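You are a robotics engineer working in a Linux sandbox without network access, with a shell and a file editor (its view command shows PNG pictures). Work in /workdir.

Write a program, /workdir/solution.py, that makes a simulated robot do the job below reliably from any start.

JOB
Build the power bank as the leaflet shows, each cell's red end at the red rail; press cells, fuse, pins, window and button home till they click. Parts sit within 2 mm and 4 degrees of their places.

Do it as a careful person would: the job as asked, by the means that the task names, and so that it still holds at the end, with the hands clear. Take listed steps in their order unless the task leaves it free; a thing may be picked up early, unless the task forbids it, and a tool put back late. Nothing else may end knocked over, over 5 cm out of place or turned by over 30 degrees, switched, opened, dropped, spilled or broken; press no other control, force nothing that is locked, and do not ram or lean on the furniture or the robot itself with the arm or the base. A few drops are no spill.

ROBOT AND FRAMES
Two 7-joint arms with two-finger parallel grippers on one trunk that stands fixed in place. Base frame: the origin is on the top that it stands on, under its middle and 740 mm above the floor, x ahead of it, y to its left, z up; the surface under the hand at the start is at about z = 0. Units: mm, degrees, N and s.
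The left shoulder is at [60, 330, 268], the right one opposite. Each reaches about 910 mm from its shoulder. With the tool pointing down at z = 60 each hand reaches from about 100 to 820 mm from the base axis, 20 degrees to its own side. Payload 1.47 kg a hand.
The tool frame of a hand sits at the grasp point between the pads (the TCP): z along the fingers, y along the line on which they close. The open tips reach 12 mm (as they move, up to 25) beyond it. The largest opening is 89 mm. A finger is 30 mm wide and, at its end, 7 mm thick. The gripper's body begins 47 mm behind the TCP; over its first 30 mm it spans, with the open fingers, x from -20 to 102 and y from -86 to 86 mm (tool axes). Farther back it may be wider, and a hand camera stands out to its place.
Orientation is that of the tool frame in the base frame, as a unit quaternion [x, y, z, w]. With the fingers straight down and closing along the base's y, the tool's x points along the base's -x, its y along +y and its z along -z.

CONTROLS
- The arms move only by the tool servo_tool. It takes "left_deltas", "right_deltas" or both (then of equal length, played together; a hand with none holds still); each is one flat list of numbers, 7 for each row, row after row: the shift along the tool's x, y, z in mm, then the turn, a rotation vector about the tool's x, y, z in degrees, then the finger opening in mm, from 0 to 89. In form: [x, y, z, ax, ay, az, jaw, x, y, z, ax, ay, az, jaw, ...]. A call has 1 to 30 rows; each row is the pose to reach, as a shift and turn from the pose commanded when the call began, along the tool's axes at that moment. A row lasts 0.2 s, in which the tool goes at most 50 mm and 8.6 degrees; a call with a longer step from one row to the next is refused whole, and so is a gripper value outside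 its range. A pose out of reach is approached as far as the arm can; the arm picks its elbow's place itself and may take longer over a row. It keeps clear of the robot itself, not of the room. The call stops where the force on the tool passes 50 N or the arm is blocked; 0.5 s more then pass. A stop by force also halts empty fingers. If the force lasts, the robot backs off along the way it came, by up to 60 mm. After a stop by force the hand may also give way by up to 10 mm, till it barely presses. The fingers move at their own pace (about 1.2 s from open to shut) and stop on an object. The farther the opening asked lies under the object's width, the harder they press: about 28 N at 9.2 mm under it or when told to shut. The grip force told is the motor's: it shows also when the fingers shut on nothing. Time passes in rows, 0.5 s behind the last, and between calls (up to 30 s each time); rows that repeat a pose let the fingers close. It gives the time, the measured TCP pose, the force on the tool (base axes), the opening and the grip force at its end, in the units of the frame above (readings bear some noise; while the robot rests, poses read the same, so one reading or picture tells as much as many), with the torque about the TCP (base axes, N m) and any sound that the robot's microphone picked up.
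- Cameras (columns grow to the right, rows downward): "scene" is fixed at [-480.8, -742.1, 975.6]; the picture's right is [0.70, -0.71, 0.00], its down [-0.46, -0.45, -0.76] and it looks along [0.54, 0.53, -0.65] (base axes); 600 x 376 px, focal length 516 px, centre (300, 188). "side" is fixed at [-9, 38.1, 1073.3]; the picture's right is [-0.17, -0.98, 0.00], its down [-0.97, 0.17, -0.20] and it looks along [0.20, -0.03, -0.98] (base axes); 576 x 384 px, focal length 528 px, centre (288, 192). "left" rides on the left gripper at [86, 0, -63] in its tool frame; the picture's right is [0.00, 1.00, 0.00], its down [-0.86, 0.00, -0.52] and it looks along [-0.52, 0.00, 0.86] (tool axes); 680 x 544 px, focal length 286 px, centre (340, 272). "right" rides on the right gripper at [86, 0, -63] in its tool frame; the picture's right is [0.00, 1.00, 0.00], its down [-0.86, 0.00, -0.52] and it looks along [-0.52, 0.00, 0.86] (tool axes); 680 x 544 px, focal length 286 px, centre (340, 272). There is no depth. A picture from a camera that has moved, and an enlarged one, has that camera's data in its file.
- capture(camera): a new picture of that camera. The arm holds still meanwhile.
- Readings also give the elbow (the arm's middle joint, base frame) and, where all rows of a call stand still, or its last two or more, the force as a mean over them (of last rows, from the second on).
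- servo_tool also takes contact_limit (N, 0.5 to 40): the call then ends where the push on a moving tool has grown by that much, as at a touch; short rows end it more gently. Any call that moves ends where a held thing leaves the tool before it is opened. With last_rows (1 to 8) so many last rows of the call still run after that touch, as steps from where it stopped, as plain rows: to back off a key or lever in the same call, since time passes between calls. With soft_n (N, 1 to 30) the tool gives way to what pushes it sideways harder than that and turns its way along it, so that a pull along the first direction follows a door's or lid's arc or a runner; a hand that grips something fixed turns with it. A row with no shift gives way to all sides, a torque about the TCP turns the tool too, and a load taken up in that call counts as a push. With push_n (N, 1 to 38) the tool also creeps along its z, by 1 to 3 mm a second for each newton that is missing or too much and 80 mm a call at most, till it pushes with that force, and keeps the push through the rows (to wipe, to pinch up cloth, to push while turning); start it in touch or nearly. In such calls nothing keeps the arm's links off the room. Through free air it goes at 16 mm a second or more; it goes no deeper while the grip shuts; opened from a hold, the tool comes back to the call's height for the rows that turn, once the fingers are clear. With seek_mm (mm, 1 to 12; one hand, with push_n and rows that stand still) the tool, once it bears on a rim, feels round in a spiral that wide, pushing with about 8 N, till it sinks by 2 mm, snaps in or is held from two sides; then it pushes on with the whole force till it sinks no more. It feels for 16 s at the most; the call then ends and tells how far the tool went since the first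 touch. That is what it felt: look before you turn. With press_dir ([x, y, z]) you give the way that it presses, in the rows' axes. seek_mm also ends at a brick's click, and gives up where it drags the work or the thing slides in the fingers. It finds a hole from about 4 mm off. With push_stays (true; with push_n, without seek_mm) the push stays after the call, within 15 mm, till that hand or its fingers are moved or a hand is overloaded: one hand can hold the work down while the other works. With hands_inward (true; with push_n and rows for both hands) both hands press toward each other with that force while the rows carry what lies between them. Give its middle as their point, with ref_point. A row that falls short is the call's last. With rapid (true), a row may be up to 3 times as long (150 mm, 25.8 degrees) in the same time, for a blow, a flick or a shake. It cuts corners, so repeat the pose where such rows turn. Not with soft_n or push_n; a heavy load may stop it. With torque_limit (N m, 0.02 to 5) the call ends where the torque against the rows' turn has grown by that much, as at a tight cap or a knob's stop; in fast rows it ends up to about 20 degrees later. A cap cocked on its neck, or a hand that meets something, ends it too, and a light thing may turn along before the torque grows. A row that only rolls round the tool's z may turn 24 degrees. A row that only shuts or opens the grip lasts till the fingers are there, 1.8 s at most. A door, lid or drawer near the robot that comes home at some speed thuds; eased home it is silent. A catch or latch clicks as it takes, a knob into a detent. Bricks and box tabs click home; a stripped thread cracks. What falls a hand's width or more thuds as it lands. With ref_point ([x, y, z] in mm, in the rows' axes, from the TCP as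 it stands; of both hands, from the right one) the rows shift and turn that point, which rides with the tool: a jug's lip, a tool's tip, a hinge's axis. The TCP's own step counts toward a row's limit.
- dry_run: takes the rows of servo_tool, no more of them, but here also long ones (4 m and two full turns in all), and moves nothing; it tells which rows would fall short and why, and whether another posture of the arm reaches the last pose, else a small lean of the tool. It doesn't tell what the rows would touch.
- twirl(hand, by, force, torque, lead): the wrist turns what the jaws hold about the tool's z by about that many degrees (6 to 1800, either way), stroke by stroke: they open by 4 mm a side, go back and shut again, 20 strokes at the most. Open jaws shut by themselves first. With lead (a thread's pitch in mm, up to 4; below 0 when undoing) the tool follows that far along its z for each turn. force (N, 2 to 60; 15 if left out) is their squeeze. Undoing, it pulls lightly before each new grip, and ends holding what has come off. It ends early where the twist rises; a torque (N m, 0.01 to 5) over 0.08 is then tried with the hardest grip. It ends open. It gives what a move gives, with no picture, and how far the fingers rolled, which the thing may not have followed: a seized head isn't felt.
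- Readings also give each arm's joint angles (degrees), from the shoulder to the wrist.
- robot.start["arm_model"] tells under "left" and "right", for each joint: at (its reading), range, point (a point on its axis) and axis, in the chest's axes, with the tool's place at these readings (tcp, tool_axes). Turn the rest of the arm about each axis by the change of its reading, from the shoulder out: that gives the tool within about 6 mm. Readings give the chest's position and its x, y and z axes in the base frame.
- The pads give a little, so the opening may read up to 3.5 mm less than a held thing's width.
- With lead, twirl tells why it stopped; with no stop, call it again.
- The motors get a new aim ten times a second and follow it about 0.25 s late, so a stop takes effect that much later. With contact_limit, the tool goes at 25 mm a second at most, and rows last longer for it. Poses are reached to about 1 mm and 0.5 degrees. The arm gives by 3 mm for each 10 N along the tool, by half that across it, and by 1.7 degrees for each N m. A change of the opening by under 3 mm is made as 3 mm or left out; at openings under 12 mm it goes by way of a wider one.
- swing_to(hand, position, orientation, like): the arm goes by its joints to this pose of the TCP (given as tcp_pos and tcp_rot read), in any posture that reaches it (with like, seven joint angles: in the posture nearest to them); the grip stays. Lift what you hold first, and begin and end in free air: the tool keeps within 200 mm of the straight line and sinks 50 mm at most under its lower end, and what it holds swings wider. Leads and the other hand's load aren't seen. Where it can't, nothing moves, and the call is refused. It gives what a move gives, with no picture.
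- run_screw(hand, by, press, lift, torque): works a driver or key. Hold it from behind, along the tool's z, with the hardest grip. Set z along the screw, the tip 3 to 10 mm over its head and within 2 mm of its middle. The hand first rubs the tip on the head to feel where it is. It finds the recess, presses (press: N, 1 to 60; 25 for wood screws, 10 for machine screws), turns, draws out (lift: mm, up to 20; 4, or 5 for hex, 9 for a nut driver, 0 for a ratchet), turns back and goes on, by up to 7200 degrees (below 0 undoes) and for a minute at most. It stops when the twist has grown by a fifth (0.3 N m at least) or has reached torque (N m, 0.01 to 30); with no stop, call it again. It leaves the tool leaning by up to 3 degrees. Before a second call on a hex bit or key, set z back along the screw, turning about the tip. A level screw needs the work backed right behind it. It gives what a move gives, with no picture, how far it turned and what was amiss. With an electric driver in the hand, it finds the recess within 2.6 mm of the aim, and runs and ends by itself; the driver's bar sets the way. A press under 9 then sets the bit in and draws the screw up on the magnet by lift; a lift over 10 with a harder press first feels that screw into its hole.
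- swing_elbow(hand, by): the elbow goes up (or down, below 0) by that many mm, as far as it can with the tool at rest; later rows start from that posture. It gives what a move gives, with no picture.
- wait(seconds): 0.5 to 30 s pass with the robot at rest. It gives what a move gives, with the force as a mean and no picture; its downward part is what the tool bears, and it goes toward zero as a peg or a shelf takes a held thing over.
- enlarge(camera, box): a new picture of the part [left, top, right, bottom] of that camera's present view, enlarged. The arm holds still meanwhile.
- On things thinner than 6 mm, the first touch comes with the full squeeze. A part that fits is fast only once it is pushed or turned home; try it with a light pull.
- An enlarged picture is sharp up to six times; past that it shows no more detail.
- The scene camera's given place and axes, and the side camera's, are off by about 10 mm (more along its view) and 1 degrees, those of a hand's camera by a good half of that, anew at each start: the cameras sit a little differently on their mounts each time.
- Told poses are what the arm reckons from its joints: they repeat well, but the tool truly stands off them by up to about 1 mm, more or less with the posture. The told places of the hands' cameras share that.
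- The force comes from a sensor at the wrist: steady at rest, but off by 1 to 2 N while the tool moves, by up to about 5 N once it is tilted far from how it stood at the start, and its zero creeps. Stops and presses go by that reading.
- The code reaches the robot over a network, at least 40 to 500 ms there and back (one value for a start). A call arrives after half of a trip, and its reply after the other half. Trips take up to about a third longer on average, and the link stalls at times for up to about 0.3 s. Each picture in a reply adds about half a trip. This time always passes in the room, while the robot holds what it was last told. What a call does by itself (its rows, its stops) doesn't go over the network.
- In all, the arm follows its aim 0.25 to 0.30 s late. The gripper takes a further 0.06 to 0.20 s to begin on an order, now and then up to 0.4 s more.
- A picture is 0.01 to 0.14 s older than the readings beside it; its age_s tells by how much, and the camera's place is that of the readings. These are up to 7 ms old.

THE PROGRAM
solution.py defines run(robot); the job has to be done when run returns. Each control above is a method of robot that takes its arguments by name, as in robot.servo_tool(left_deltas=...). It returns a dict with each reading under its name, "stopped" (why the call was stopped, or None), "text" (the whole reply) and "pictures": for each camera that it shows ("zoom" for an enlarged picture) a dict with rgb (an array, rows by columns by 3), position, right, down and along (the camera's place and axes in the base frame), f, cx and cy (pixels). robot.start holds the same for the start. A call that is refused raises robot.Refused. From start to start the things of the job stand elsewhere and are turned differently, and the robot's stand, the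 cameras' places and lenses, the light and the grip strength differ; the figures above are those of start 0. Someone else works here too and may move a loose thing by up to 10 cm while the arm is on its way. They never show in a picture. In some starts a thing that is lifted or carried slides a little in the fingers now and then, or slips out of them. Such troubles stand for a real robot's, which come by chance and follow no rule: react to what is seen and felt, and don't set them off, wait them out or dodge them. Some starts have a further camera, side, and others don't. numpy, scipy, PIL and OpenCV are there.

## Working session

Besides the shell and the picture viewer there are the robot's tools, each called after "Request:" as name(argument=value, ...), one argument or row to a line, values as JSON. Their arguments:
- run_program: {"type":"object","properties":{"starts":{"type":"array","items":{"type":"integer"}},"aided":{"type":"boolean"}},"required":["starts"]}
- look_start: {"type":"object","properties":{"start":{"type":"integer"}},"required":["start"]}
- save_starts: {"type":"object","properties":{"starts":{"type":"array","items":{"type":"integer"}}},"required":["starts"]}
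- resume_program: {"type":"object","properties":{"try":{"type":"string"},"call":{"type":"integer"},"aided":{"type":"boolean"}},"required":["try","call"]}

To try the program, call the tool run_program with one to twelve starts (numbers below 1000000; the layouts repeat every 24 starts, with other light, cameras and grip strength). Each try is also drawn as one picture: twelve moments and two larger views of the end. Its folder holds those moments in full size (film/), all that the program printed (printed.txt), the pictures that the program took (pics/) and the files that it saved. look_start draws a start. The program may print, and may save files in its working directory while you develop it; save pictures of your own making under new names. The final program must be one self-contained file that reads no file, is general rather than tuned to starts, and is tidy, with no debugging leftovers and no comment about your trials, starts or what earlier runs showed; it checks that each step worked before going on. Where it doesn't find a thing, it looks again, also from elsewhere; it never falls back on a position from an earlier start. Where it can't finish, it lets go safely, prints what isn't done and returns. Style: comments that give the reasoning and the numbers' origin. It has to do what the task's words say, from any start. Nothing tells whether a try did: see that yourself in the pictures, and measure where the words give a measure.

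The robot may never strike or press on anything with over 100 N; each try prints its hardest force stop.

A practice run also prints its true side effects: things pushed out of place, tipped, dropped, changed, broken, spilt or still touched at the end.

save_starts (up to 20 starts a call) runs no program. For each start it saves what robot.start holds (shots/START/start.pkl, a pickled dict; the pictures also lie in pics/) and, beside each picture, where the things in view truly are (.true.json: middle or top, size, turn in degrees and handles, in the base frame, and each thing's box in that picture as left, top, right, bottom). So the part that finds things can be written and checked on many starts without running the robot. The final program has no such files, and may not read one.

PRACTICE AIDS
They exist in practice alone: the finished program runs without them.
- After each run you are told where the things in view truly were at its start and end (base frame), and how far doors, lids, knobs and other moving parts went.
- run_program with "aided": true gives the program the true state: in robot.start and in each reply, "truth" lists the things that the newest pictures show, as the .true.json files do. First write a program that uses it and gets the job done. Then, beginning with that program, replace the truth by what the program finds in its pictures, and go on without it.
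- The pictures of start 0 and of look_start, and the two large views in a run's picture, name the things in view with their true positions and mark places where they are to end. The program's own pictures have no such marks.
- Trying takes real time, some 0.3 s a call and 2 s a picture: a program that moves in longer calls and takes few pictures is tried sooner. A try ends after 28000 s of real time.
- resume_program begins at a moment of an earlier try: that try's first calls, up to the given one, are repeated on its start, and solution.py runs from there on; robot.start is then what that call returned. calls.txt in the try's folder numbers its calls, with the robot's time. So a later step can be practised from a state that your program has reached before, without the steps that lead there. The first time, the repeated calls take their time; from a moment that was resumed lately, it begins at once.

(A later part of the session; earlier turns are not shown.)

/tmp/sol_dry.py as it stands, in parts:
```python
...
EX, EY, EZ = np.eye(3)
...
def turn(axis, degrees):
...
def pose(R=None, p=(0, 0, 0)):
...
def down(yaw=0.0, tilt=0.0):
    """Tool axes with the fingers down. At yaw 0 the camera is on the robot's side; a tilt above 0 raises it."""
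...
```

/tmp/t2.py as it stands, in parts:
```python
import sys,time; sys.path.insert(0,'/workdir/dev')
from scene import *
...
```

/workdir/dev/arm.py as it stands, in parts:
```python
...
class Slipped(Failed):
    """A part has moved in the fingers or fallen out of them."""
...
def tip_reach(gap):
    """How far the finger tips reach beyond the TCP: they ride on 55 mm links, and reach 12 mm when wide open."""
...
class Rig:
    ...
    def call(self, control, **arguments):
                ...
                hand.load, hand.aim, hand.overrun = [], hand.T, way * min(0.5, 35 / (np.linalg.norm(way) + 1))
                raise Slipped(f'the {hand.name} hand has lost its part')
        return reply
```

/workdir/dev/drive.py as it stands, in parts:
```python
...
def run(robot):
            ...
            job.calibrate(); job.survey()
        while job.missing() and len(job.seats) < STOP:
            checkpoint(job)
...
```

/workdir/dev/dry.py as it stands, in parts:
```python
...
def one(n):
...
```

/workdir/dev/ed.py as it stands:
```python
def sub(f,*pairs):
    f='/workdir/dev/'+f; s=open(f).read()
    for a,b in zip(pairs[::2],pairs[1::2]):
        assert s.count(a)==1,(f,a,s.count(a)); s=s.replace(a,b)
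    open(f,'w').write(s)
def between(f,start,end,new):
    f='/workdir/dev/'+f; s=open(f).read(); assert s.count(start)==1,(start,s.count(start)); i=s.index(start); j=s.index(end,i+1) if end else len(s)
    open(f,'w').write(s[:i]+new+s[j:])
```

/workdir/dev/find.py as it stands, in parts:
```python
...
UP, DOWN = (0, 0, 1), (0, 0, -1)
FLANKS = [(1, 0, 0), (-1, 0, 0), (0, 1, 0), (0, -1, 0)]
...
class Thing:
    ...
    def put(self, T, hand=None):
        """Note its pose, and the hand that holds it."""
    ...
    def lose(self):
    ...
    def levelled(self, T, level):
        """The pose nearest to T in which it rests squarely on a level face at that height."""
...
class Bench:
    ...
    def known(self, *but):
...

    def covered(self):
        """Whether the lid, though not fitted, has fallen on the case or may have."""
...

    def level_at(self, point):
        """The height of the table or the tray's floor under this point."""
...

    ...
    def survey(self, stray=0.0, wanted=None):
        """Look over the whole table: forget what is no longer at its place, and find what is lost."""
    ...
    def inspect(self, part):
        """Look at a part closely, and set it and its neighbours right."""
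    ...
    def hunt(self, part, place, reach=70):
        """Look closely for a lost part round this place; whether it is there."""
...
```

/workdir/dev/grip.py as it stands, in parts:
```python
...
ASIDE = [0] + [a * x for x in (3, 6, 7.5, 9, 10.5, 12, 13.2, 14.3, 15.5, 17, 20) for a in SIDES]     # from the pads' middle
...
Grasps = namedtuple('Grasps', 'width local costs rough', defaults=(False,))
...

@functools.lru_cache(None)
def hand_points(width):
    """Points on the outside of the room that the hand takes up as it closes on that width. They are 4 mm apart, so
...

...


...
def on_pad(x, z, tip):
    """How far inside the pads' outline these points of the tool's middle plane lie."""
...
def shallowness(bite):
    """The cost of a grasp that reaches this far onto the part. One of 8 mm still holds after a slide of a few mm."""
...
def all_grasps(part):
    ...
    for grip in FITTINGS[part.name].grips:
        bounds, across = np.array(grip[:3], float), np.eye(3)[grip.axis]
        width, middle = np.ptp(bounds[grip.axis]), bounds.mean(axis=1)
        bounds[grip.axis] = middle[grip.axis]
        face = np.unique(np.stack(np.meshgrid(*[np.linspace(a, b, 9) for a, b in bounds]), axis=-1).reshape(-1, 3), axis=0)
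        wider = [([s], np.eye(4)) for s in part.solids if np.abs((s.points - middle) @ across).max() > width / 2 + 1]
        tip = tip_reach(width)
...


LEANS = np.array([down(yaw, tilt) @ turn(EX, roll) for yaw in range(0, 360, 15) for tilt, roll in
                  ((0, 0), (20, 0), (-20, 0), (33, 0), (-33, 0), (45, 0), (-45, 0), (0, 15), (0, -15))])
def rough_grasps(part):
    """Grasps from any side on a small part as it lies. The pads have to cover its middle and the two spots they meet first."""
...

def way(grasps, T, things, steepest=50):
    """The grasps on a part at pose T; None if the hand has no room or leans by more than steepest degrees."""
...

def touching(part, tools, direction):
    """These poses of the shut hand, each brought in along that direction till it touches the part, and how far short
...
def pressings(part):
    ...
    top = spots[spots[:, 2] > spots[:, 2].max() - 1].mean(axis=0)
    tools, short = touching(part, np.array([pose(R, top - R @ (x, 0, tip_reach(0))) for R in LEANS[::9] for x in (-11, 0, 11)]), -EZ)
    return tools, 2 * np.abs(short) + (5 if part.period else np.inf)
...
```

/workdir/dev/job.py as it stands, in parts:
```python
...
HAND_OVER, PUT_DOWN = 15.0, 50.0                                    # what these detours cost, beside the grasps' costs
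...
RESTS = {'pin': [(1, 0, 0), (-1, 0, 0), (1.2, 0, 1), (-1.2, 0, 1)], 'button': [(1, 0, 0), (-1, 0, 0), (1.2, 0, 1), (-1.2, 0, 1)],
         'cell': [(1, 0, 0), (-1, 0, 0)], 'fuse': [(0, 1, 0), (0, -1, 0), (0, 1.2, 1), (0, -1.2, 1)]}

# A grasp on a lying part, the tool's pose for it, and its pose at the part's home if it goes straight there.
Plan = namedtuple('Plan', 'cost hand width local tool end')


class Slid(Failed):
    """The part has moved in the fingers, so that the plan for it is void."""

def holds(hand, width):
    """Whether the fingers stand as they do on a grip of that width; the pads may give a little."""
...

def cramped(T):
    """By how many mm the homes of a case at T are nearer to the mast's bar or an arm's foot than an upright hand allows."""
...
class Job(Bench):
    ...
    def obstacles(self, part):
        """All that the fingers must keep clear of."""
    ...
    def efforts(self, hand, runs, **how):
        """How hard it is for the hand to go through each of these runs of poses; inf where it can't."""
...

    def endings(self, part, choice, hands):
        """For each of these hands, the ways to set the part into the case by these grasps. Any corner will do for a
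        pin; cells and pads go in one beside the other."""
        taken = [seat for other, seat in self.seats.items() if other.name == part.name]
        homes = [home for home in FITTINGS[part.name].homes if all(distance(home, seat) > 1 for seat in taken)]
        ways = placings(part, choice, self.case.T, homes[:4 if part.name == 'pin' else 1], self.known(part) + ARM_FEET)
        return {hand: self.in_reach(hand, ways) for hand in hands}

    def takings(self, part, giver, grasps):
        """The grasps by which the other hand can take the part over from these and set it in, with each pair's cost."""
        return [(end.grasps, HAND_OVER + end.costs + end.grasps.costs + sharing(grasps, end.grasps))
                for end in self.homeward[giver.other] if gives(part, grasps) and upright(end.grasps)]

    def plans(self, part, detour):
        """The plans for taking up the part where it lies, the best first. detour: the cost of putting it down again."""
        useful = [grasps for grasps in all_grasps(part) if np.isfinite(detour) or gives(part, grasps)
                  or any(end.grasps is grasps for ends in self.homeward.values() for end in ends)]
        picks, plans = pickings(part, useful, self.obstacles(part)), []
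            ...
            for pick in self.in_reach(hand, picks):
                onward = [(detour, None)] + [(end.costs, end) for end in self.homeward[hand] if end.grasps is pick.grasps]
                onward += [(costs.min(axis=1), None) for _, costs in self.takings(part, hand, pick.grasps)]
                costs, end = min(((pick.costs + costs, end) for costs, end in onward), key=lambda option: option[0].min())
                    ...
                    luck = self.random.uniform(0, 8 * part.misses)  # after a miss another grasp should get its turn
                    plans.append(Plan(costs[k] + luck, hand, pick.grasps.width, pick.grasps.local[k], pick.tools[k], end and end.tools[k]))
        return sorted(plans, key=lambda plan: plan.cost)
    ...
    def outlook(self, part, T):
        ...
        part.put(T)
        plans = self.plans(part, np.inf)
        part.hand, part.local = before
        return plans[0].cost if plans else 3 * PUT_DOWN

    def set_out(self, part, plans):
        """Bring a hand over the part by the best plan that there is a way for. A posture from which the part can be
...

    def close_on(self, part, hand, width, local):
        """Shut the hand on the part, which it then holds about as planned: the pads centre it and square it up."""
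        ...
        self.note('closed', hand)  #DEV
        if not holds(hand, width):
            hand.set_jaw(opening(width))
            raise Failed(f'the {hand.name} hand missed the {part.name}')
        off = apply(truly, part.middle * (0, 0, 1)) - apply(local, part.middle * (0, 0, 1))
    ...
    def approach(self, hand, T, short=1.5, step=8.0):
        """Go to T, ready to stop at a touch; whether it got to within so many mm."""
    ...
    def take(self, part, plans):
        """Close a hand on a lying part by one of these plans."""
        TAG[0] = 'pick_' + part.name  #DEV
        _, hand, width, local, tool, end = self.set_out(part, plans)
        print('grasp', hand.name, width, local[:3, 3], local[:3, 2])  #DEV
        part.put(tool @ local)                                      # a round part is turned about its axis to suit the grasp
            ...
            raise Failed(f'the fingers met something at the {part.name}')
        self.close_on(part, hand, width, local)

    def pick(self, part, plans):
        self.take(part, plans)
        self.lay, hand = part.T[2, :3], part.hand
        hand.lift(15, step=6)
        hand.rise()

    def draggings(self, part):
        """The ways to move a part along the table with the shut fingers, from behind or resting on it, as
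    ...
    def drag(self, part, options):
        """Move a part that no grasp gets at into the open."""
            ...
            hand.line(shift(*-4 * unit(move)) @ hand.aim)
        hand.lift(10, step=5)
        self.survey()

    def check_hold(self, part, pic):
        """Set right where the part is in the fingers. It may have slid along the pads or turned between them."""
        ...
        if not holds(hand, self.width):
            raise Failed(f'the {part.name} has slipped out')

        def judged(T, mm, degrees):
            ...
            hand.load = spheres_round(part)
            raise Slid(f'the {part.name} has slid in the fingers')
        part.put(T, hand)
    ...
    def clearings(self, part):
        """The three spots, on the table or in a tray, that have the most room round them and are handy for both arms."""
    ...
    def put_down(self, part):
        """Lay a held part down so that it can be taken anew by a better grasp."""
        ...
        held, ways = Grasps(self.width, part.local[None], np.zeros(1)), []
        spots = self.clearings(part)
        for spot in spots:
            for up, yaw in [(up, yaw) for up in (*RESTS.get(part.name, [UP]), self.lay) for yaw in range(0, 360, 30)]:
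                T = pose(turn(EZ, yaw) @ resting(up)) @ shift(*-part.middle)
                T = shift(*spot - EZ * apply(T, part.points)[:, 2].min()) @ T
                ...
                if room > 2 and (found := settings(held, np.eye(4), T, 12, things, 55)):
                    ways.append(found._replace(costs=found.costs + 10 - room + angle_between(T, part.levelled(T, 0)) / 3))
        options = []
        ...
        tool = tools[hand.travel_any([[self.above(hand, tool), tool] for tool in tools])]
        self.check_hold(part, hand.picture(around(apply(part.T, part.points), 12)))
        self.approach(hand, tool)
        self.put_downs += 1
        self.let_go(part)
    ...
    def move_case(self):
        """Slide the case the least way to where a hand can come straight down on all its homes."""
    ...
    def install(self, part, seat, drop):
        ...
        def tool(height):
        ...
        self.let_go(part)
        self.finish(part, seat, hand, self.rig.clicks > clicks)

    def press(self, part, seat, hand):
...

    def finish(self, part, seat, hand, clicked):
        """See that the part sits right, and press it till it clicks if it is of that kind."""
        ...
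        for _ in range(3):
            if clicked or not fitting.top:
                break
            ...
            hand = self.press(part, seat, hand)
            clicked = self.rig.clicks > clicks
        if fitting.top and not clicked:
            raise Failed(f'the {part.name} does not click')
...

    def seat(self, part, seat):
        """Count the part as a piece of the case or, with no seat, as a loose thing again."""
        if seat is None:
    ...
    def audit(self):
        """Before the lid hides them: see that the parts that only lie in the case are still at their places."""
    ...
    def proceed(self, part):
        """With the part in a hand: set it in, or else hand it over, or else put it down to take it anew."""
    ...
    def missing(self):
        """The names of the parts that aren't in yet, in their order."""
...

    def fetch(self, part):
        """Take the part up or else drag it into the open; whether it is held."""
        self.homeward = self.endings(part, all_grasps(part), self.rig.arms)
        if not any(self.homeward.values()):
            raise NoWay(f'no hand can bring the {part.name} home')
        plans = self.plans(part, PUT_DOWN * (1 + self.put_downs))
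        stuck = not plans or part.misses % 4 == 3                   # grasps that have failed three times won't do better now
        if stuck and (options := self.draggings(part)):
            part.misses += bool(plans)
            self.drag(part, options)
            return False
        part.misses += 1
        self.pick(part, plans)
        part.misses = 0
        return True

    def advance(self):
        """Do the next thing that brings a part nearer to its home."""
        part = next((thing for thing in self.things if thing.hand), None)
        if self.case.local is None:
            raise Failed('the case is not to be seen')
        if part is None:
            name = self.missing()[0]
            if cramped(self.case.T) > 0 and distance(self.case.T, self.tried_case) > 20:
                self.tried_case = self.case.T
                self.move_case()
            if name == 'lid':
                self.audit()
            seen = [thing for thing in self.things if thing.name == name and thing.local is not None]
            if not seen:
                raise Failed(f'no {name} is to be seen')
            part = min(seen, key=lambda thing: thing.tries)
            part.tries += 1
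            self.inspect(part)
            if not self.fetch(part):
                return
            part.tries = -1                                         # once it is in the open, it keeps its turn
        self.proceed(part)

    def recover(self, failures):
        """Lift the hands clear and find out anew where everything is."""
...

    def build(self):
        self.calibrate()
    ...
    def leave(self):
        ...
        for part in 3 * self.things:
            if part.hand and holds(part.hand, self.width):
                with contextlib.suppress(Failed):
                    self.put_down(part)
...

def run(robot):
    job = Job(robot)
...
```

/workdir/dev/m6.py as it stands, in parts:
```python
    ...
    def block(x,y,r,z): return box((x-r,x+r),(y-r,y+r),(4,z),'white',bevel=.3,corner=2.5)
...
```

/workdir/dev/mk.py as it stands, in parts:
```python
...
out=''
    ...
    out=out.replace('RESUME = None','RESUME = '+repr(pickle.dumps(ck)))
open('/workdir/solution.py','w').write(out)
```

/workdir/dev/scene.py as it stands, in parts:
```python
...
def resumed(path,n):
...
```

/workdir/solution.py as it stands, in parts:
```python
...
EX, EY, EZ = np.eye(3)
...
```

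```bash
cd /workdir; cat > /tmp/e2.py <<'EOF'
import sys; sys.path.insert(0,'/workdir/dev')
from ed import *
between('job.py', 'class Slid(Failed):', 'def holds(', '')
sub('job.py',
'''# A grasp on a lying part, the tool's pose for it, and its pose at the part's home if it goes straight there.
Plan = namedtuple('Plan', 'cost hand width local tool end')''',
'''# A grasp on a lying part, the tool's pose for it, and its pose at the part's home if it goes straight there.
Plan = namedtuple('Plan', 'cost hand width local tool end rough', defaults=(False,))''',
'''def cramped(T):''', '''def capsized(part, up):
    """By how many degrees a part that has to stand upright before it is taken is off that, with this side of it up."""
    return 0.0 if part.name in RESTS else np.degrees(np.arccos(np.clip(up[2], -1, 1)))


def cramped(T):''',
'''    def endings(self, part, choice, hands):
        """For each of these hands, the ways to set the part into the case by these grasps. Any corner will do for a
        pin; cells and pads go in one beside the other."""
        taken = [seat for other, seat in self.seats.items() if other.name == part.name]
        homes = [home for home in FITTINGS[part.name].homes if all(distance(home, seat) > 1 for seat in taken)]
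        ways = placings(part, choice, self.case.T, homes[:4 if part.name == 'pin' else 1], self.known(part) + ARM_FEET)
''', '''    def homes(self, part):
        """The homes that are still free for such a part."""
        taken = [seat for other, seat in self.seats.items() if other.name == part.name]
        return [home for home in FITTINGS[part.name].homes if all(distance(home, seat) > 1 for seat in taken)]

    def endings(self, part, choice, hands):
        """For each of these hands, the ways to set the part into the case by these grasps. Any corner will do for a
        pin; cells and pads go in one beside the other."""
        homes = self.homes(part)[:4 if part.name == 'pin' else 1]
        ways = placings(part, choice, self.case.T, homes, self.known(part) + ARM_FEET)
''',
'''if gives(part, grasps) and upright(end.grasps)]''', '''if gives(part, grasps) and upright(end.grasps)]''',
'''    def plans(self, part, detour):
        """The plans for taking up the part where it lies, the best first. detour: the cost of putting it down again."""
        useful = [grasps for grasps in all_grasps(part) if np.isfinite(detour) or gives(part, grasps)
''', '''    def plans(self, part, choice, detour):
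        """The plans for taking up the part where it lies by these grasps, the best first. detour: the cost of putting it
        down again; for that, a capsized part is best taken from as near its top as can be."""
        useful = [grasps for grasps in choice if np.isfinite(detour) or gives(part, grasps)
''',
'''                onward = [(detour, None)] + [(end.costs, end) for end in self.homeward[hand] if end.grasps is pick.grasps]
''', '''                grasps = pick.grasps
                onward = [(detour + 0.5 * capsized(part, -grasps.local[0, 2, :3]), None)]
                onward += [(end.costs, end) for end in self.homeward[hand] if end.grasps is grasps]
''',
'''self.takings(part, hand, pick.grasps)]''', '''self.takings(part, hand, grasps)]''',
'''Plan(costs[k] + luck, hand, pick.grasps.width, pick.grasps.local[k], pick.tools[k], end and end.tools[k]))''',
'''Plan(costs[k] + luck, hand, grasps.width, grasps.local[k], pick.tools[k], end and end.tools[k], grasps.rough))''',
'''        plans = self.plans(part, np.inf)
        part.hand, part.local = before
        return plans[0].cost if plans else 3 * PUT_DOWN
''', '''        plans = self.plans(part, all_grasps(part), np.inf)
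        part.hand, part.local = before
        return plans[0].cost if plans else 3 * PUT_DOWN + 0.5 * capsized(part, T[2, :3])
''',
'''    def close_on(self, part, hand, width, local):''', '''    def close_on(self, part, hand, width, local, rough=False):''',
'''        if not holds(hand, width):
            hand.set_jaw(opening(width))
''', '''        if not (3.5 < hand.gap < width + 1.2 if rough else holds(hand, width)):
            hand.set_jaw(opening(width))
''',
'''        _, hand, width, local, tool, end = self.set_out(part, plans)
        print('grasp', hand.name, width, local[:3, 3], local[:3, 2])  #DEV''', '''        _, hand, width, local, tool, end, rough = self.set_out(part, plans)
        print('grasp', hand.name, width, local[:3, 3], local[:3, 2], 'ROUGH' * rough)  #DEV''',
'''        """Close a hand on a lying part by one of these plans."""''', '''        """Close a hand on a lying part by one of these plans; whether it has a true grasp rather than a rough one."""''',
'''        self.close_on(part, hand, width, local)

    def pick(self, part, plans):
        self.take(part, plans)
        self.lay, hand = part.T[2, :3], part.hand
        hand.lift(15, step=6)
        hand.rise()
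''', '''        self.close_on(part, hand, width, local, rough)
        return not rough

    def pick(self, part, plans):
        """Take a part up. It is put down again at once if its pose in the fingers is unsure, and so is a lid that lay on
        the case: what is under it has to be looked at."""
        ready = not (part is self.lid and self.covered())
        ready &= self.take(part, plans)
        self.lay, hand = part.T[2, :3], part.hand
        hand.lift(15, step=6)
        hand.rise()
        part.misses = 0
        if not ready:
            self.put_down(part)
''',
'''        hand.lift(10, step=5)
        self.survey()
''', '''        hand.lift(10, step=5)
''',
'''            raise Failed(f'the {part.name} has slipped out')
''', '''            raise Slipped(f'the {part.name} has turned in the fingers')
''',
'''            raise Slid(f''', '''            raise Slipped(f''',
'''        spots = self.clearings(part)
        for spot in spots:
            for up, yaw in [(up, yaw) for up in (*RESTS.get(part.name, [UP]), self.lay) for yaw in range(0, 360, 30)]:
''', '''        spots, ups = self.clearings(part), RESTS.get(part.name, [UP] if self.lay[2] > -0.5 else FLANKS)
        for spot in spots:
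            for up, yaw in [(up, yaw) for up in (*ups, self.lay) for yaw in range(0, 360, 30)]:
''',
'''found.costs + 10 - room + angle_between(T, part.levelled(T, 0)) / 3))''', '''found.costs + 10 - room + (angle_between(T, part.levelled(T, 0)) + capsized(part, up)) / 3))''',
'''        self.check_hold(part, hand.picture(around(apply(part.T, part.points), 12)))
        self.approach(hand, tool)
''', '''        self.approach(hand, tool)
''',
'''        self.finish(part, seat, hand, self.rig.clicks > clicks)
''', '''        part.clicked = self.rig.clicks > clicks
        self.finish(part, seat, hand)
''',
'''    def finish(self, part, seat, hand, clicked):''', '''    def finish(self, part, seat, hand):''',
'''            if clicked or not fitting.top:''', '''            if part.clicked or not fitting.top:''',
'''            clicked = self.rig.clicks > clicks
        if fitting.top and not clicked:''', '''            part.clicked = self.rig.clicks > clicks
        if fitting.top and not part.clicked:''',
'''    def seat(self, part, seat):
''', '''    def seat_under(self, part):
        """The free home that a part has fallen into, so that at most it needs pressing; or None."""
        fitting, points = FITTINGS[part.name], apply(inv(self.case.T) @ part.T, part.points)
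        aside, above = (2.5, fitting.sunk) if fitting.top else (1.7, 1.7)
        for seat in [home @ spin(EZ, angle) for home in self.homes(part) for angle in range(0, 360, part.period or 4)]:
            off = points - apply(seat, part.points)
            if np.linalg.norm(off[:, :2], axis=1).max() < aside and off[:, 2].max() < above and part is not self.lid:
                return seat
        return None

    def seat(self, part, seat):
''')
between('job.py', '    def fetch(self, part):', '    def build(self):', '''    def fetch(self, part):
        """Take the part up, by a rough grasp if no true one gets at it, or else drag it into the open."""
        self.homeward = self.endings(part, all_grasps(part), self.rig.arms)
        if not any(self.homeward.values()):
            raise NoWay(f'no hand can bring the {part.name} home')
        detour = PUT_DOWN * (1 + self.put_downs)
        plans = self.plans(part, all_grasps(part), detour)
        if not plans or plans[0].cost > 2 * PUT_DOWN or part.misses > 1:
            plans = sorted(plans + self.plans(part, rough_grasps(part), detour), key=lambda plan: plan.cost)
        part.misses += 1
        if (not plans or part.misses % 5 == 0) and (options := self.draggings(part)):      # four misses: grasps won't do
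            self.drag(part, options)
        else:
            self.pick(part, plans)
            part.tries = -1                                         # once it is in the open, it keeps its turn

    def advance(self):
        """Do the next thing that brings a part nearer to its home."""
        if self.case.local is None:
            raise Failed('the case is not to be seen')
        for part in self.things:
            if part.hand:
                return self.proceed(part)
        name = self.missing()[0]
        if cramped(self.case.T) > 0 and distance(self.case.T, self.tried_case) > 20:
            self.tried_case = self.case.T
            self.move_case()
        seen = [thing for thing in self.things if thing.name == name and thing.local is not None]
        if not seen:
            raise Failed(f'no {name} is to be seen')
        if name == 'lid' and not self.covered():
            self.audit()
        part = min(seen, key=lambda thing: (self.over_case(thing.place) == 0, thing.tries))     # what fell on the case is in the way
        part.tries += 1
        self.inspect(part)
        seat = self.seat_under(part)
        if seat is not None and (part.clicked or part.misses % 3 < 2):
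            print('IN SEAT', part.name)  #DEV
            part.misses += 1
            return self.finish(part, seat, min(self.rig.arms, key=lambda hand: hand.parked))
        self.fetch(part)

    def recover(self, slipped, failures):
        """Empty the hands, lift them clear and find out anew where things are. What fell is first sought where it fell."""
        for part in self.things:
            if part.hand and part.hand.load:
                self.put_down(part)
            elif part.hand:
                hand = part.hand
                part.lose()
                hand.set_jaw(opening(self.width))
        for hand in self.rig.arms:
            hand.rise()
        name = self.missing()[0]
        lost = [part for part in self.things if part.name == name and part.local is None and part.last is not None]
        if slipped and self.case.local is not None and all([self.hunt(part, part.last) for part in lost]):
            return
        self.survey(min(20 * failures, 50), name)
        for part in lost:
            places = [part.last + self.random.normal(0, min(12 * failures, 50), 3)]
            places += [apply(self.case.T, (x, 0, 0)) for x in (-55, 55) if failures and self.case.local is not None]
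            for place in places:
                if part.local is None:
                    self.hunt(part, place)

    def fit_next(self):
        """Bring one more part to its home, whatever it takes. Slips come by chance, and don't count as failures."""
        self.put_downs, failures, trouble, count = 0, 0, None, len(self.seats)
        for _ in range(70):
            try:
                if trouble:
                    self.recover(isinstance(trouble, Slipped), max(failures - 1, 0))
                trouble = None
                self.advance()
            except Failed as failure:
                print('SLIPPED' if isinstance(failure, Slipped) else 'FAILED', failure, self.rig.calls)  #DEV
                trouble, failures = failure, failures + (not isinstance(failure, Slipped))
                if failures > 10:
                    raise
            if len(self.seats) > count:
                return
        raise Failed('no headway')

''')
sub('job.py', '''            if part.hand and holds(part.hand, self.width):
                with contextlib''', '''            if part.hand and part.hand.load:
                with contextlib''', '''(self.over_case(thing.place) == 0, thing.tries))''', '''(not self.over_case(thing.place), thing.tries))''')
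between('find.py', '    def covered(self):', '    def level_at(', '''    def over_case(self, point, margin=0.0):
        return self.case.local is not None and (np.abs(apply(inv(self.case.T), point)[:2]) < np.add((104, 41), margin)).all()

    def covered(self):
        """Whether the lid, though not fitted, has fallen on the case or may have."""
        place = self.lid.last if self.lid.local is None else self.lid.place
        return self.lid in self.things and place is not None and self.over_case(place, (100, 38)) and place[2] > 16

''')
open('/workdir/dev/util.py','a').write('''def dump(job,part,pics,place,reach):
    pickle.dump(dict(name=part.name,pics=[p.name for p in pics],place=place,reach=reach,seats=[(p.name,s) for p,s in job.seats.items()],
        things=[(t.name,None if t is part else t.T) for t in job.things],leaflet=job.leaflet),open(f'fall_{pics[0].name[:4]}.pkl','wb'))
''')
sub('drive.py', 'def run(robot):', '''DROPS = 0.0
def sabotage(job):
    """practice only: let parts fall over the case, to exercise the recovery"""
    rng = np.random.default_rng(int(abs(job.rig.first['right_tcp_pos'][0]) * 10 + job.rig.first['pictures']['left']['f'] * 100 + len(job.seats)))
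    sight, done = job.sight_case, set()
    def sight_case(pic, near=False):
        part = next((t for t in job.things if t.hand), None)
        if part and not near and len(job.seats) not in done:
            done.add(len(job.seats))
            if rng.random() < DROPS:
                hand = part.hand
                size = rng.choice([0.15, 1, 1, 2])
                if part.name == 'lid': hand.line(shift(*(job.case.T[:3, 3] - part.place) * (1, 1, 0)) @ hand.aim)
                T = shift(*rng.normal(0, 8 * size, 2), 4) @ hand.aim @ moved(np.eye(4), np.r_[0, 0, 0, rng.normal(0, (0.12 if part.radius < 25 else 0.04) * size, 3)])
                if hand.glide([T]):
                    print('SABOTAGE', part.name, size, part.place)
                    load, hand.load = hand.load, []
                    jaw = hand.jaw
                    hand.set_jaw(job.width + 10)
                    hand.set_jaw(jaw)
                    hand.load = load
                    hand.set_jaw(jaw)
        return sight(pic, near)
    job.sight_case = sight_case
def run(robot):''',
'''        while job.missing() and''', '''        sabotage(job)
        while job.missing() and''')
sub('mk.py', "open('/workdir/solution.py'", "import os\nout=out.replace('DROPS = 0.0','DROPS = '+os.environ.get('DROPS','0.0'))\nopen('/workdir/solution.py'")
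EOF
python3 /tmp/e2.py && python3 dev/mk.py && python3 -m pyflakes solution.py 2>/dev/null | head; cat dev/dry.py | head -60; cat /tmp/t2.py
```

```text
import sys,os,time,traceback,re
from fake import *
def one(n):
    d=f'/tmp/dry/{n}'; os.makedirs(d,exist_ok=True); os.chdir(d)
    g={}; exec(compile(open(os.environ.get('SOL','/workdir/solution.py')).read(),'/workdir/solution.py','exec'),g)
    robot=Fake(n); J=g['Job']; H=g['Hand']
    class P:
        screens=property(lambda s:[1,2])
    J.check_hold=J.sight_case=J.hover=lambda *a,**k:None; J.at_home=lambda *a:1; P.name='p000'
    g['match']=lambda solids,poses,*a,**k:[(1,poses[0])]; P.T=np.eye(4); g['fit']=lambda solids,T,*a,**k:(T,1.0); g['agreement']=lambda *a,**k:[0.9]; H.picture=lambda h,*a:(lambda p:(setattr(p,'eye',(h.T@h.mount)[:3,3]),p)[1])(P())
    def survey(s,stray=0,wanted=None):
        if s.seats or s.case.local is not None: return
        s.leaflet=pickle.load(open(f'/workdir/dev/found/leaf{n}.pkl','rb'))
        for t,(name,T) in zip(s.things,pickle.load(open(f'/workdir/dev/found/{n}.pkl','rb'))):
            low=apply(T,t.points)[:,2].min(); t.put(T)
            if 'tray' in name or name=='case': t.put(t.levelled(T,0)); continue
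            on=np.isfinite(g['depth_to']([(x.solids,x.T) for x in s.trays],t.place+100*EZ,-EZ[None])[0])
            lv=min([l for l in t.levels if (l>0)==on] or t.levels,key=lambda l:abs(l-low))
            if name=='pad': lv=11
            F=t.levelled(T,lv)
            if angle_between(F,T)>(8 if name in('pin','button') else 12): F=shift(z=max(0,-low))@T
            t.put(F)
    J.calibrate=lambda s:[h.park() for h in s.rig.arms]; J.survey=survey
    def inspect(s,part): s.close_ups(part.place,max(part.radius+10,42))
    J.inspect=inspect
    co=J.close_on; W=[0]
    def close_on(s,part,hand,width,local): W[0]=width; co(s,part,hand,width,local); W[0]=0
    J.close_on=close_on
    st=robot.servo_tool; held={}
    def servo(**k):
        r=st(**k)
        for h in('left','right'):
            if h+'_deltas' in k:
                j=k[h+'_deltas'][6]
                if W[0] and j<W[0]: held[h]=W[0]
                if j>held.get(h,0): held[h]=0
                r[h+'_finger_gap']=max(j,held.get(h,0)-1)
        r['text']='heard: snap' if r['left_finger_gap']==0 or r['right_finger_gap']==0 else ''; return r
    robot.servo_tool=servo
    sw=robot.swing_to; ns=[0]
    def swing(**k): ns[0]+=1; return sw(**k)
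    robot.swing_to=swing
    g['builtins']=type('B',(),{'print':staticmethod(lambda *a,**k:print(*a,**k) if 'file' in k else 0)})
    t0=time.time(); g['run'](robot); log=open('log.txt').read()
    out=''
    for block in log.split('==== ')[1:]:
        name=block.split()[1]; pl=re.findall(r"plan \[\(([\d.]+), '(.)",block); pr=re.findall(r'proceed (.)',block)+['D']*block.count('\ndrag ')+['C']*block.count('\nmove case')+['P']*block.count('PARK OFF')+['N']*block.count('NOWAY')
        out+=name[:3]+':'+''.join(f'{h}{float(c):.0f}' for c,h in pl)+''.join(pr).replace('i','')+('!' if 'FAILED' in block else '')+' '
    err=re.findall(r'\n(\w*(?:Error|Failed|NoWay).*)',log)
    print(n,out,err or '','swings',ns[0],'dry',log.count('   dry '),'t',round(time.time()-t0),set(re.findall('FAILED (.*)',log)) or '',flush=True)
if __name__=='__main__':
    from multiprocessing import Pool
    with Pool(2,maxtasksperchild=1) as p: p.map(one,[int(a) for a in sys.argv[1:]],1)
import sys,time; sys.path.insert(0,'/workdir/dev')
from scene import *
for run,k,n,at in (('036_start48',13,0,(136,198,0)),('036_start48',13,0,(140,375,0)),('036_start54',13,6,(142,379,0)),('036_start54',13,6,(160,230,0)),('036_start51',15,3,(150,297,0))):
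    g,s=resumed(f'/workdir/runs/{run}/ck{k}.pkl',n); p=min((t for t in s.things if t.name=='pin' and t.local is not None),key=lambda t:np.linalg.norm(t.place-at))
    p.put(p.levelled(p.T,s.level_at(p.place)))
    print(run,p.place,p.T[:3,2].round(2))
    picks=g['pickings'](p,g['all_grasps'](p),s.obstacles(p)); print('picks',len(picks))
    for w in sorted(picks,key=lambda w:w.costs.min())[:int(sys.argv[1])]:
        T=w.tools[w.costs.argmin()]; run=g['run_to'](T)
        print(' ',round(w.costs.min()),round(w.grasps.width,1),T[:3,3],T[:3,2].round(2),T[:3,0].round(2),g['foot_room'](np.array(run),g['opening'](w.grasps.width)),[s.efforts(h,[run],jaw=g['opening'](w.grasps.width)).round()[0].item() for h in s.rig.arms])
    s.homeward=s.endings(p,g['all_grasps'](p),s.rig.arms); print('  plans',[(round(x.cost),x.hand.name,round(x.width,1)) for x in s.plans(p,50)[:5]])
```

```bash
cd /workdir; export OMP_NUM_THREADS=1 OPENBLAS_NUM_THREADS=1; cat > /tmp/e3.py <<'EOF'
import sys; sys.path.insert(0,'/workdir/dev')
from ed import *
between('find.py', '    def over_case(self, point, margin=0.0):', '    def level_at(', '''    def over_case(self, points, margin=0.0):
        """Whether any of these points is over the case."""
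        return self.case.local is not None and (np.abs(apply(inv(self.case.T), points)[..., :2]) < np.add((104, 41), margin)).all(axis=-1).any()

    def covered(self):
        """Whether the lid, though not fitted, has fallen on the case or may have."""
        lid = self.lid
        if lid.local is None:
            return lid.last is not None and self.over_case(lid.last, 60)
        return lid in self.things and self.over_case(apply(lid.T, lid.skin), -3)

''')
sub('dry.py','def close_on(s,part,hand,width,local): W[0]=width; co(s,part,hand,width,local); W[0]=0','def close_on(s,part,hand,width,local,rough=False): W[0]=width; co(s,part,hand,width,local,rough); W[0]=0',
 "max(j,held.get(h,0)-1)","max(j,held.get(h,0)-0.5)", "+['D']*block", "+['R']*block.count('ROUGH')+['D']*block")
EOF
python3 /tmp/e3.py; python3 dev/mk.py; cat > /tmp/t2.py <<'EOF'
import sys,time; sys.path.insert(0,'/workdir/dev')
from scene import *
for run,k,n,at in (('036_start48',13,0,(136,198,0)),('036_start48',13,0,(140,375,0)),('036_start54',13,6,(142,379,0)),('036_start54',13,6,(160,230,0)),('036_start51',15,3,(150,297,0))):
    g,s=resumed(f'/workdir/runs/{run}/ck{k}.pkl',n); p=min((t for t in s.things if t.name=='pin' and t.local is not None),key=lambda t:np.linalg.norm(t.place-at))
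    p.put(p.levelled(p.T,s.level_at(p.place)))
    print(run,p.place,p.T[:3,2].round(2))
    s.homeward=s.endings(p,g['all_grasps'](p),s.rig.arms); print('  plans',[(round(x.cost),x.hand.name,round(x.width,1)) for x in s.plans(p,g['all_grasps'](p),50)[:5]])
    t=time.time(); R=g['rough_grasps'](p); picks=g['pickings'](p,R,s.obstacles(p)); print('  rough',len(R),len(picks),[(round(x.cost),x.hand.name,round(x.width,1),x.tool[:3,2].round(1).tolist()) for x in s.plans(p,R,50)[:4]],round(time.time()-t,1))
EOF
timeout 500 python3 /tmp/t2.py
```

```text
036_start48 [135.15 195.75   6.82] [-0.13 -0.99 -0.  ]
  plans [(100, 'right', np.float64(25.0)), (100, 'right', np.float64(25.0)), (107, 'right', np.float64(25.0)), (108, 'right', np.float64(25.0))]
  rough 206 7 [(112, 'right', np.float64(26.0), [-0.3, 0.0, -0.9]), (112, 'right', np.float64(26.0), [-0.3, 0.0, -0.9]), (115, 'right', np.float64(26.0), [-0.5, -0.0, -0.8]), (116, 'right', np.float64(26.0), [-0.5, 0.0, -0.8])] 0.9
036_start48 [138.04 375.63   6.83] [0.49 0.87 0.  ]
  plans []
  rough 208 0 [] 0.3
036_start54 [142.85 379.75   6.82] [-0.61 -0.8   0.  ]
  plans []
  rough 206 3 [] 0.3
036_start54 [158.88 230.4   10.83] [-0.67 -0.74 -0.  ]
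  plans []
  rough 208 12 [(105, 'right', np.float64(26.0), [-0.3, 0.1, -0.9]), (110, 'right', np.float64(24.0), [0.0, 0.0, -1.0]), (110, 'right', np.float64(24.0), [0.0, 0.0, -1.0]), (111, 'right', np.float64(26.0), [-0.3, 0.1, -0.9])] 1.1
036_start51 [149.2  297.56  10.81] [0.96 0.27 0.  ]
  plans []
  rough 208 0 [] 0.4
```

```bash
cd /workdir; export OMP_NUM_THREADS=1 OPENBLAS_NUM_THREADS=1; cat > /tmp/t3.py <<'EOF'
import sys,time; sys.path.insert(0,'/workdir/dev')
from scene import *
for run,k,n,at in (('036_start48',13,0,(140,375,0)),('036_start54',13,6,(142,379,0)),('036_start51',15,3,(150,297,0))):
    g,s=resumed(f'/workdir/runs/{run}/ck{k}.pkl',n); p=min((t for t in s.things if t.name=='pin' and t.local is not None),key=lambda t:np.linalg.norm(t.place-at))
    p.put(p.levelled(p.T,s.level_at(p.place)))
    print(run,p.place,p.T[:3,2].round(2),[(t.name,t.place.round().tolist()) for t in s.things if t.local is not None and t is not p and np.linalg.norm(t.place-p.place)<t.radius+60])
    R=g['rough_grasps'](p); out=[]
    for G in R:
        tools=p.T@np.linalg.inv(G.local); w=G.width
        feet=np.min([g['foot_room'](tools@shift(z=-b),g['opening'](w)) for b in (0,30,60)],axis=0)
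        pts=g['hand_points'](w)@tools[:,:3,:3].transpose(0,2,1)+tools[:,None,:3,3]
        floor=pts[...,2].min(1); ob=g['gaps'](pts,s.obstacles(p),5).min(0)
        m=np.minimum.reduce([feet,floor,ob]); i=m.argmax()
        out.append((round(m[i],1),round(feet[i],1),round(floor[i],1),round(ob[i],1),w,tools[i][:3,2].round(2).tolist(),tools[i][:3,0].round(2).tolist(),G.local[i][:3,3].round(),tools[i]))
    for o in sorted(out,key=lambda o:-o[0])[:6]: print('  ',*o[:-1],[s.efforts(h,[g['run_to'](o[-1])],jaw=g['opening'](o[4])).round()[0].item() for h in s.rig.arms])
EOF
timeout 500 python3 /tmp/t3.py; python3 dev/top.py 0,140,375 6,142,379 3,150,297
```

```text
036_start48 [138.04 375.63   6.83] [0.49 0.87 0.  ] [('parts tray', [256.0, 185.0, 8.0])]
   -1.3 0.4 -1.3 5.0 23.0 [-0.33, -0.09, -0.94] [0.91, 0.24, -0.34] [-0.  2. 21.] [inf, inf]
   -1.7 0.9 -1.7 5.0 20.0 [-0.3, -0.17, -0.94] [0.81, 0.47, -0.34] [ 3.  2. 19.] [inf, inf]
   -2.3 -1.6 -2.3 4.0 26.0 [-0.34, 0.0, -0.94] [0.94, -0.0, -0.34] [-3.  1. 21.] [inf, inf]
   -3.4 -2.4 -3.4 4.8 27.0 [-0.33, 0.09, -0.94] [0.91, -0.24, -0.34] [-9.  1. 22.] [inf, inf]
   -3.5 -0.6 -3.5 3.9 23.0 [-0.53, -0.14, -0.84] [0.81, 0.22, -0.54] [ 3.  2. 19.] [inf, inf]
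   -3.6 -3.6 -2.7 2.4 23.0 [-0.68, -0.18, -0.71] [-0.68, -0.18, 0.71] [-7. -2. 18.] [inf, inf]
036_start54 [142.85 379.75   6.82] [-0.61 -0.8   0.  ] [('parts tray', [257.0, 185.0, 8.0])]
   1.3 1.7 1.3 5.0 18.0 [-0.3, -0.17, -0.94] [0.81, 0.47, -0.34] [ 8. -2. 21.] [inf, inf]
   0.7 2.2 0.7 5.0 22.0 [-0.33, -0.09, -0.94] [0.91, 0.24, -0.34] [ 3. -2. 22.] [inf, inf]
   0.6 0.7 0.6 5.0 25.0 [-0.34, 0.0, -0.94] [0.94, -0.0, -0.34] [ 0. -2. 23.] [inf, inf]
   -0.6 1.4 -0.6 5.0 22.0 [-0.53, -0.14, -0.84] [0.81, 0.22, -0.54] [ 6. -2. 20.] [14.0, inf]
   -0.9 -0.5 -0.9 5.0 25.0 [-0.71, 0.0, -0.71] [-0.71, 0.0, 0.71] [-6.  2. 21.] [inf, inf]
   -1.4 0.2 -1.4 5.0 25.0 [-0.54, 0.0, -0.84] [0.84, -0.0, -0.54] [ 3. -2. 21.] [15.0, inf]
036_start51 [149.2  297.56  10.81] [0.96 0.27 0.  ] [('parts tray', [258.0, 186.0, 9.0])]
   -1.2 -1.0 4.6 -1.2 14.0 [-0.33, -0.09, -0.94] [0.91, 0.24, -0.34] [-0.  0. 23.] [inf, inf]
   -1.2 1.6 0.2 -1.2 23.0 [-0.61, 0.35, -0.71] [-0.61, 0.35, 0.71] [-6. -2. 18.] [12.0, 13.0]
   -1.4 -0.5 -0.8 -1.4 26.0 [-0.39, 0.39, -0.84] [0.59, -0.59, -0.54] [ 3.  1. 18.] [inf, inf]
   -1.4 3.1 -0.8 -1.4 23.0 [-0.47, 0.27, -0.84] [0.73, -0.42, -0.54] [ 3.  2. 18.] [13.0, 13.0]
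   -1.5 -1.2 4.8 -1.5 17.0 [-0.71, -0.0, -0.71] [-0.71, 0.0, 0.71] [-7. -2. 23.] [inf, inf]
   -1.5 0.1 0.2 -1.5 14.0 [-0.68, -0.18, -0.71] [-0.68, -0.18, 0.71] [-3. -0. 21.] [13.0, inf]
```

View /tmp/a.png

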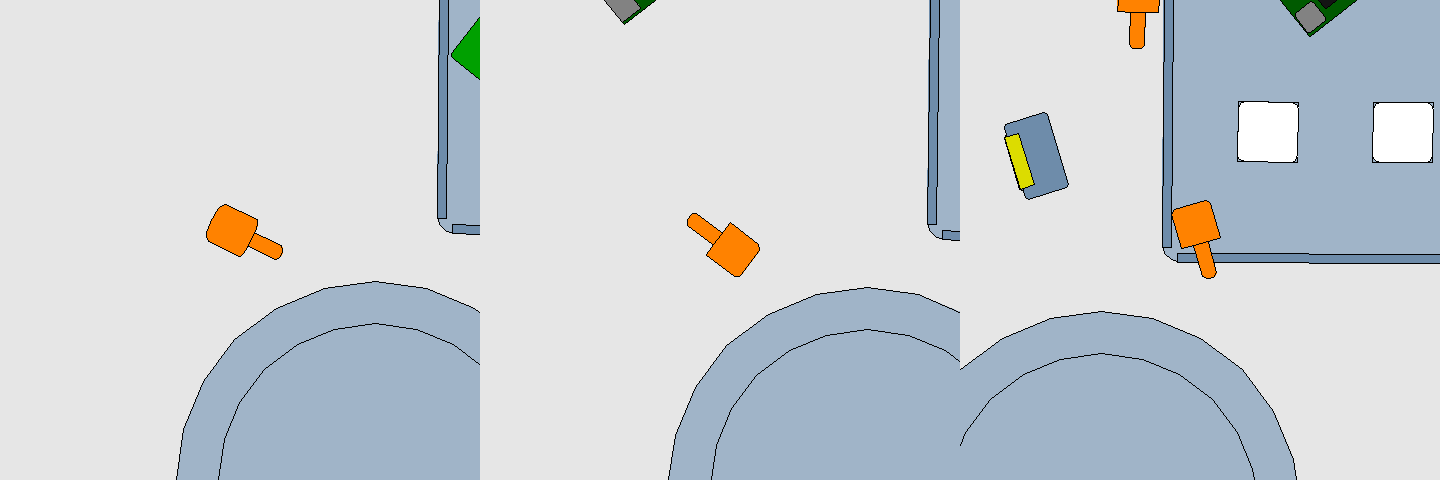

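```bash
cd /workdir; export OMP_NUM_THREADS=1 OPENBLAS_NUM_THREADS=1; cat > /tmp/e4.py <<'EOF'
import sys; sys.path.insert(0,'/workdir/dev')
from ed import *
between('grip.py', 'LEANS = np.array([down(yaw, tilt)', 'def way(grasps', '''def rough_grasps(part, random):
    """Grasps from any side on a small part as it lies. The fingers straddle as much of it as is in their way."""
    core, found = np.vstack([midway(grip) for grip in FITTINGS[part.name].grips if grip.cost < 5]), []
    outside = part.skin[::len(part.skin) // 400 + 1]
    for yaw, tilt, roll in random.uniform((0, -50, -20), (360, 50, 20), (2000 * (part.radius < 25), 3)):
        R = (down(yaw, tilt) @ turn(EX, roll * random.random())).T @ part.T[:3, :3]
        (x, y, z), (u, _, w) = R @ outside.T, R @ core.T
        spots = np.array([(a - u.mean(), -w.mean() - depth) for a in ASIDE for depth in (0, 1, 2, 3, 4.5)])       # from the tips' middle
        bite = on_pad(u + spots[:, :1], w + spots[:, 1:], 1.2).max(axis=1)
        spots, bite = spots[bite > 1.6], bite[bite > 1.6]
        met = on_pad(x + spots[:, :1], z + spots[:, 1:], 1.2) > -2.8
        low, high = np.where(met, y, np.inf).min(axis=1), np.where(met, y, -np.inf).max(axis=1)
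        widths = 2 * np.ceil((high - low) / 2)
        for width in set(widths):
            ok = widths == width
            places = np.column_stack([spots[ok, 0], -(low + high)[ok] / 2, spots[ok, 1] + tip_reach(width) - 1.2])
            found.append(Grasps(width, np.array([pose(R, p) for p in places]), 15 + shallowness(bite[ok]) + 0.3 * width, True))
    return found


''')
sub('grip.py', '''@functools.lru_cache(None)
def all_grasps(part):''', '''def midway(grip):
    """Points all over the face that lies midway between the pads."""
    bounds = np.array(grip[:3], float)
    bounds[grip.axis] = bounds[grip.axis].mean()
    return np.unique(np.stack(np.meshgrid(*[np.linspace(a, b, 9) for a, b in bounds]), axis=-1).reshape(-1, 3), axis=0)


@functools.lru_cache(None)
def all_grasps(part):''',
'''        bounds, across = np.array(grip[:3], float), np.eye(3)[grip.axis]
        width, middle = np.ptp(bounds[grip.axis]), bounds.mean(axis=1)
        bounds[grip.axis] = middle[grip.axis]
        face = np.unique(np.stack(np.meshgrid(*[np.linspace(a, b, 9) for a, b in bounds]), axis=-1).reshape(-1, 3), axis=0)
''', '''        face, across = midway(grip), np.eye(3)[grip.axis]
        width, middle = float(np.ptp(grip[grip.axis])), np.mean(grip[:3], axis=1)
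''',
'''def touching(''', '''LEANS = np.array([down(yaw, tilt) for yaw in range(0, 360, 15) for tilt in (0, 20, -20, 33, -33, 45, -45)])


def touching(''', 'LEANS[::9]', 'LEANS[::14]')
sub('job.py','rough_grasps(part)','rough_grasps(part, self.random)')
EOF
python3 /tmp/e4.py; python3 dev/mk.py; sed -i "s/g\['rough_grasps'\](p)/g['rough_grasps'](p,s.random)/; s/x.tool\[:3,2\].round(1).tolist()/x.tool[:3,2].round(1).tolist(),x.local[:3,3].round().tolist()/" /tmp/t2.py /tmp/t3.py; timeout 550 python3 /tmp/t2.py | sed 's/np.float64//g'
```

```text
036_start48 [135.15 195.75   6.82] [-0.13 -0.99 -0.  ]
  plans [(100, 'right', 25.1), (100, 'right', 25.1), (107, 'right', 25.1), (108, 'right', 25.1)]
  rough 5999 72 [(95, 'right', (26.0), [-0.2, 0.0, -1.0], [-13.0, 1.0, 21.0]), (97, 'right', (26.0), [-0.4, 0.0, -0.9], [-13.0, 1.0, 19.0]), (97, 'right', (26.0), [-0.1, 0.0, -1.0], [-13.0, 1.0, 21.0]), (98, 'right', (26.0), [-0.2, -0.0, -1.0], [13.0, -1.0, 21.0])] 25.3
036_start48 [138.04 375.63   6.83] [0.49 0.87 0.  ]
  plans []
  rough 5898 7 [] 8.2
036_start54 [142.85 379.75   6.82] [-0.61 -0.8   0.  ]
  plans []
  rough 5869 54 [(127, 'left', (22.0), [-0.4, -0.1, -0.9], [3.0, -2.0, 24.0]), (135, 'left', (20.0), [-0.6, -0.2, -0.8], [8.0, -2.0, 24.0]), (138, 'left', (24.0), [-0.7, -0.1, -0.7], [-8.0, 2.0, 24.0]), (150, 'left', (22.0), [-0.6, -0.1, -0.8], [8.0, -2.0, 24.0])] 9.6
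036_start54 [158.88 230.4   10.83] [-0.67 -0.74 -0.  ]
  plans []
  rough 5814 304 [(98, 'right', (24.0), [-0.3, 0.0, -0.9], [6.0, -2.0, 23.0]), (100, 'right', (26.0), [-0.4, 0.0, -0.9], [8.0, -2.0, 23.0]), (101, 'right', (24.0), [-0.5, 0.0, -0.9], [-8.0, 2.0, 23.0]), (101, 'right', (24.0), [-0.5, -0.0, -0.8], [-8.0, 2.0, 24.0])] 34.9
036_start51 [149.2  297.56  10.81] [0.96 0.27 0.  ]
  plans []
  rough 5950 0 [] 11.6
```

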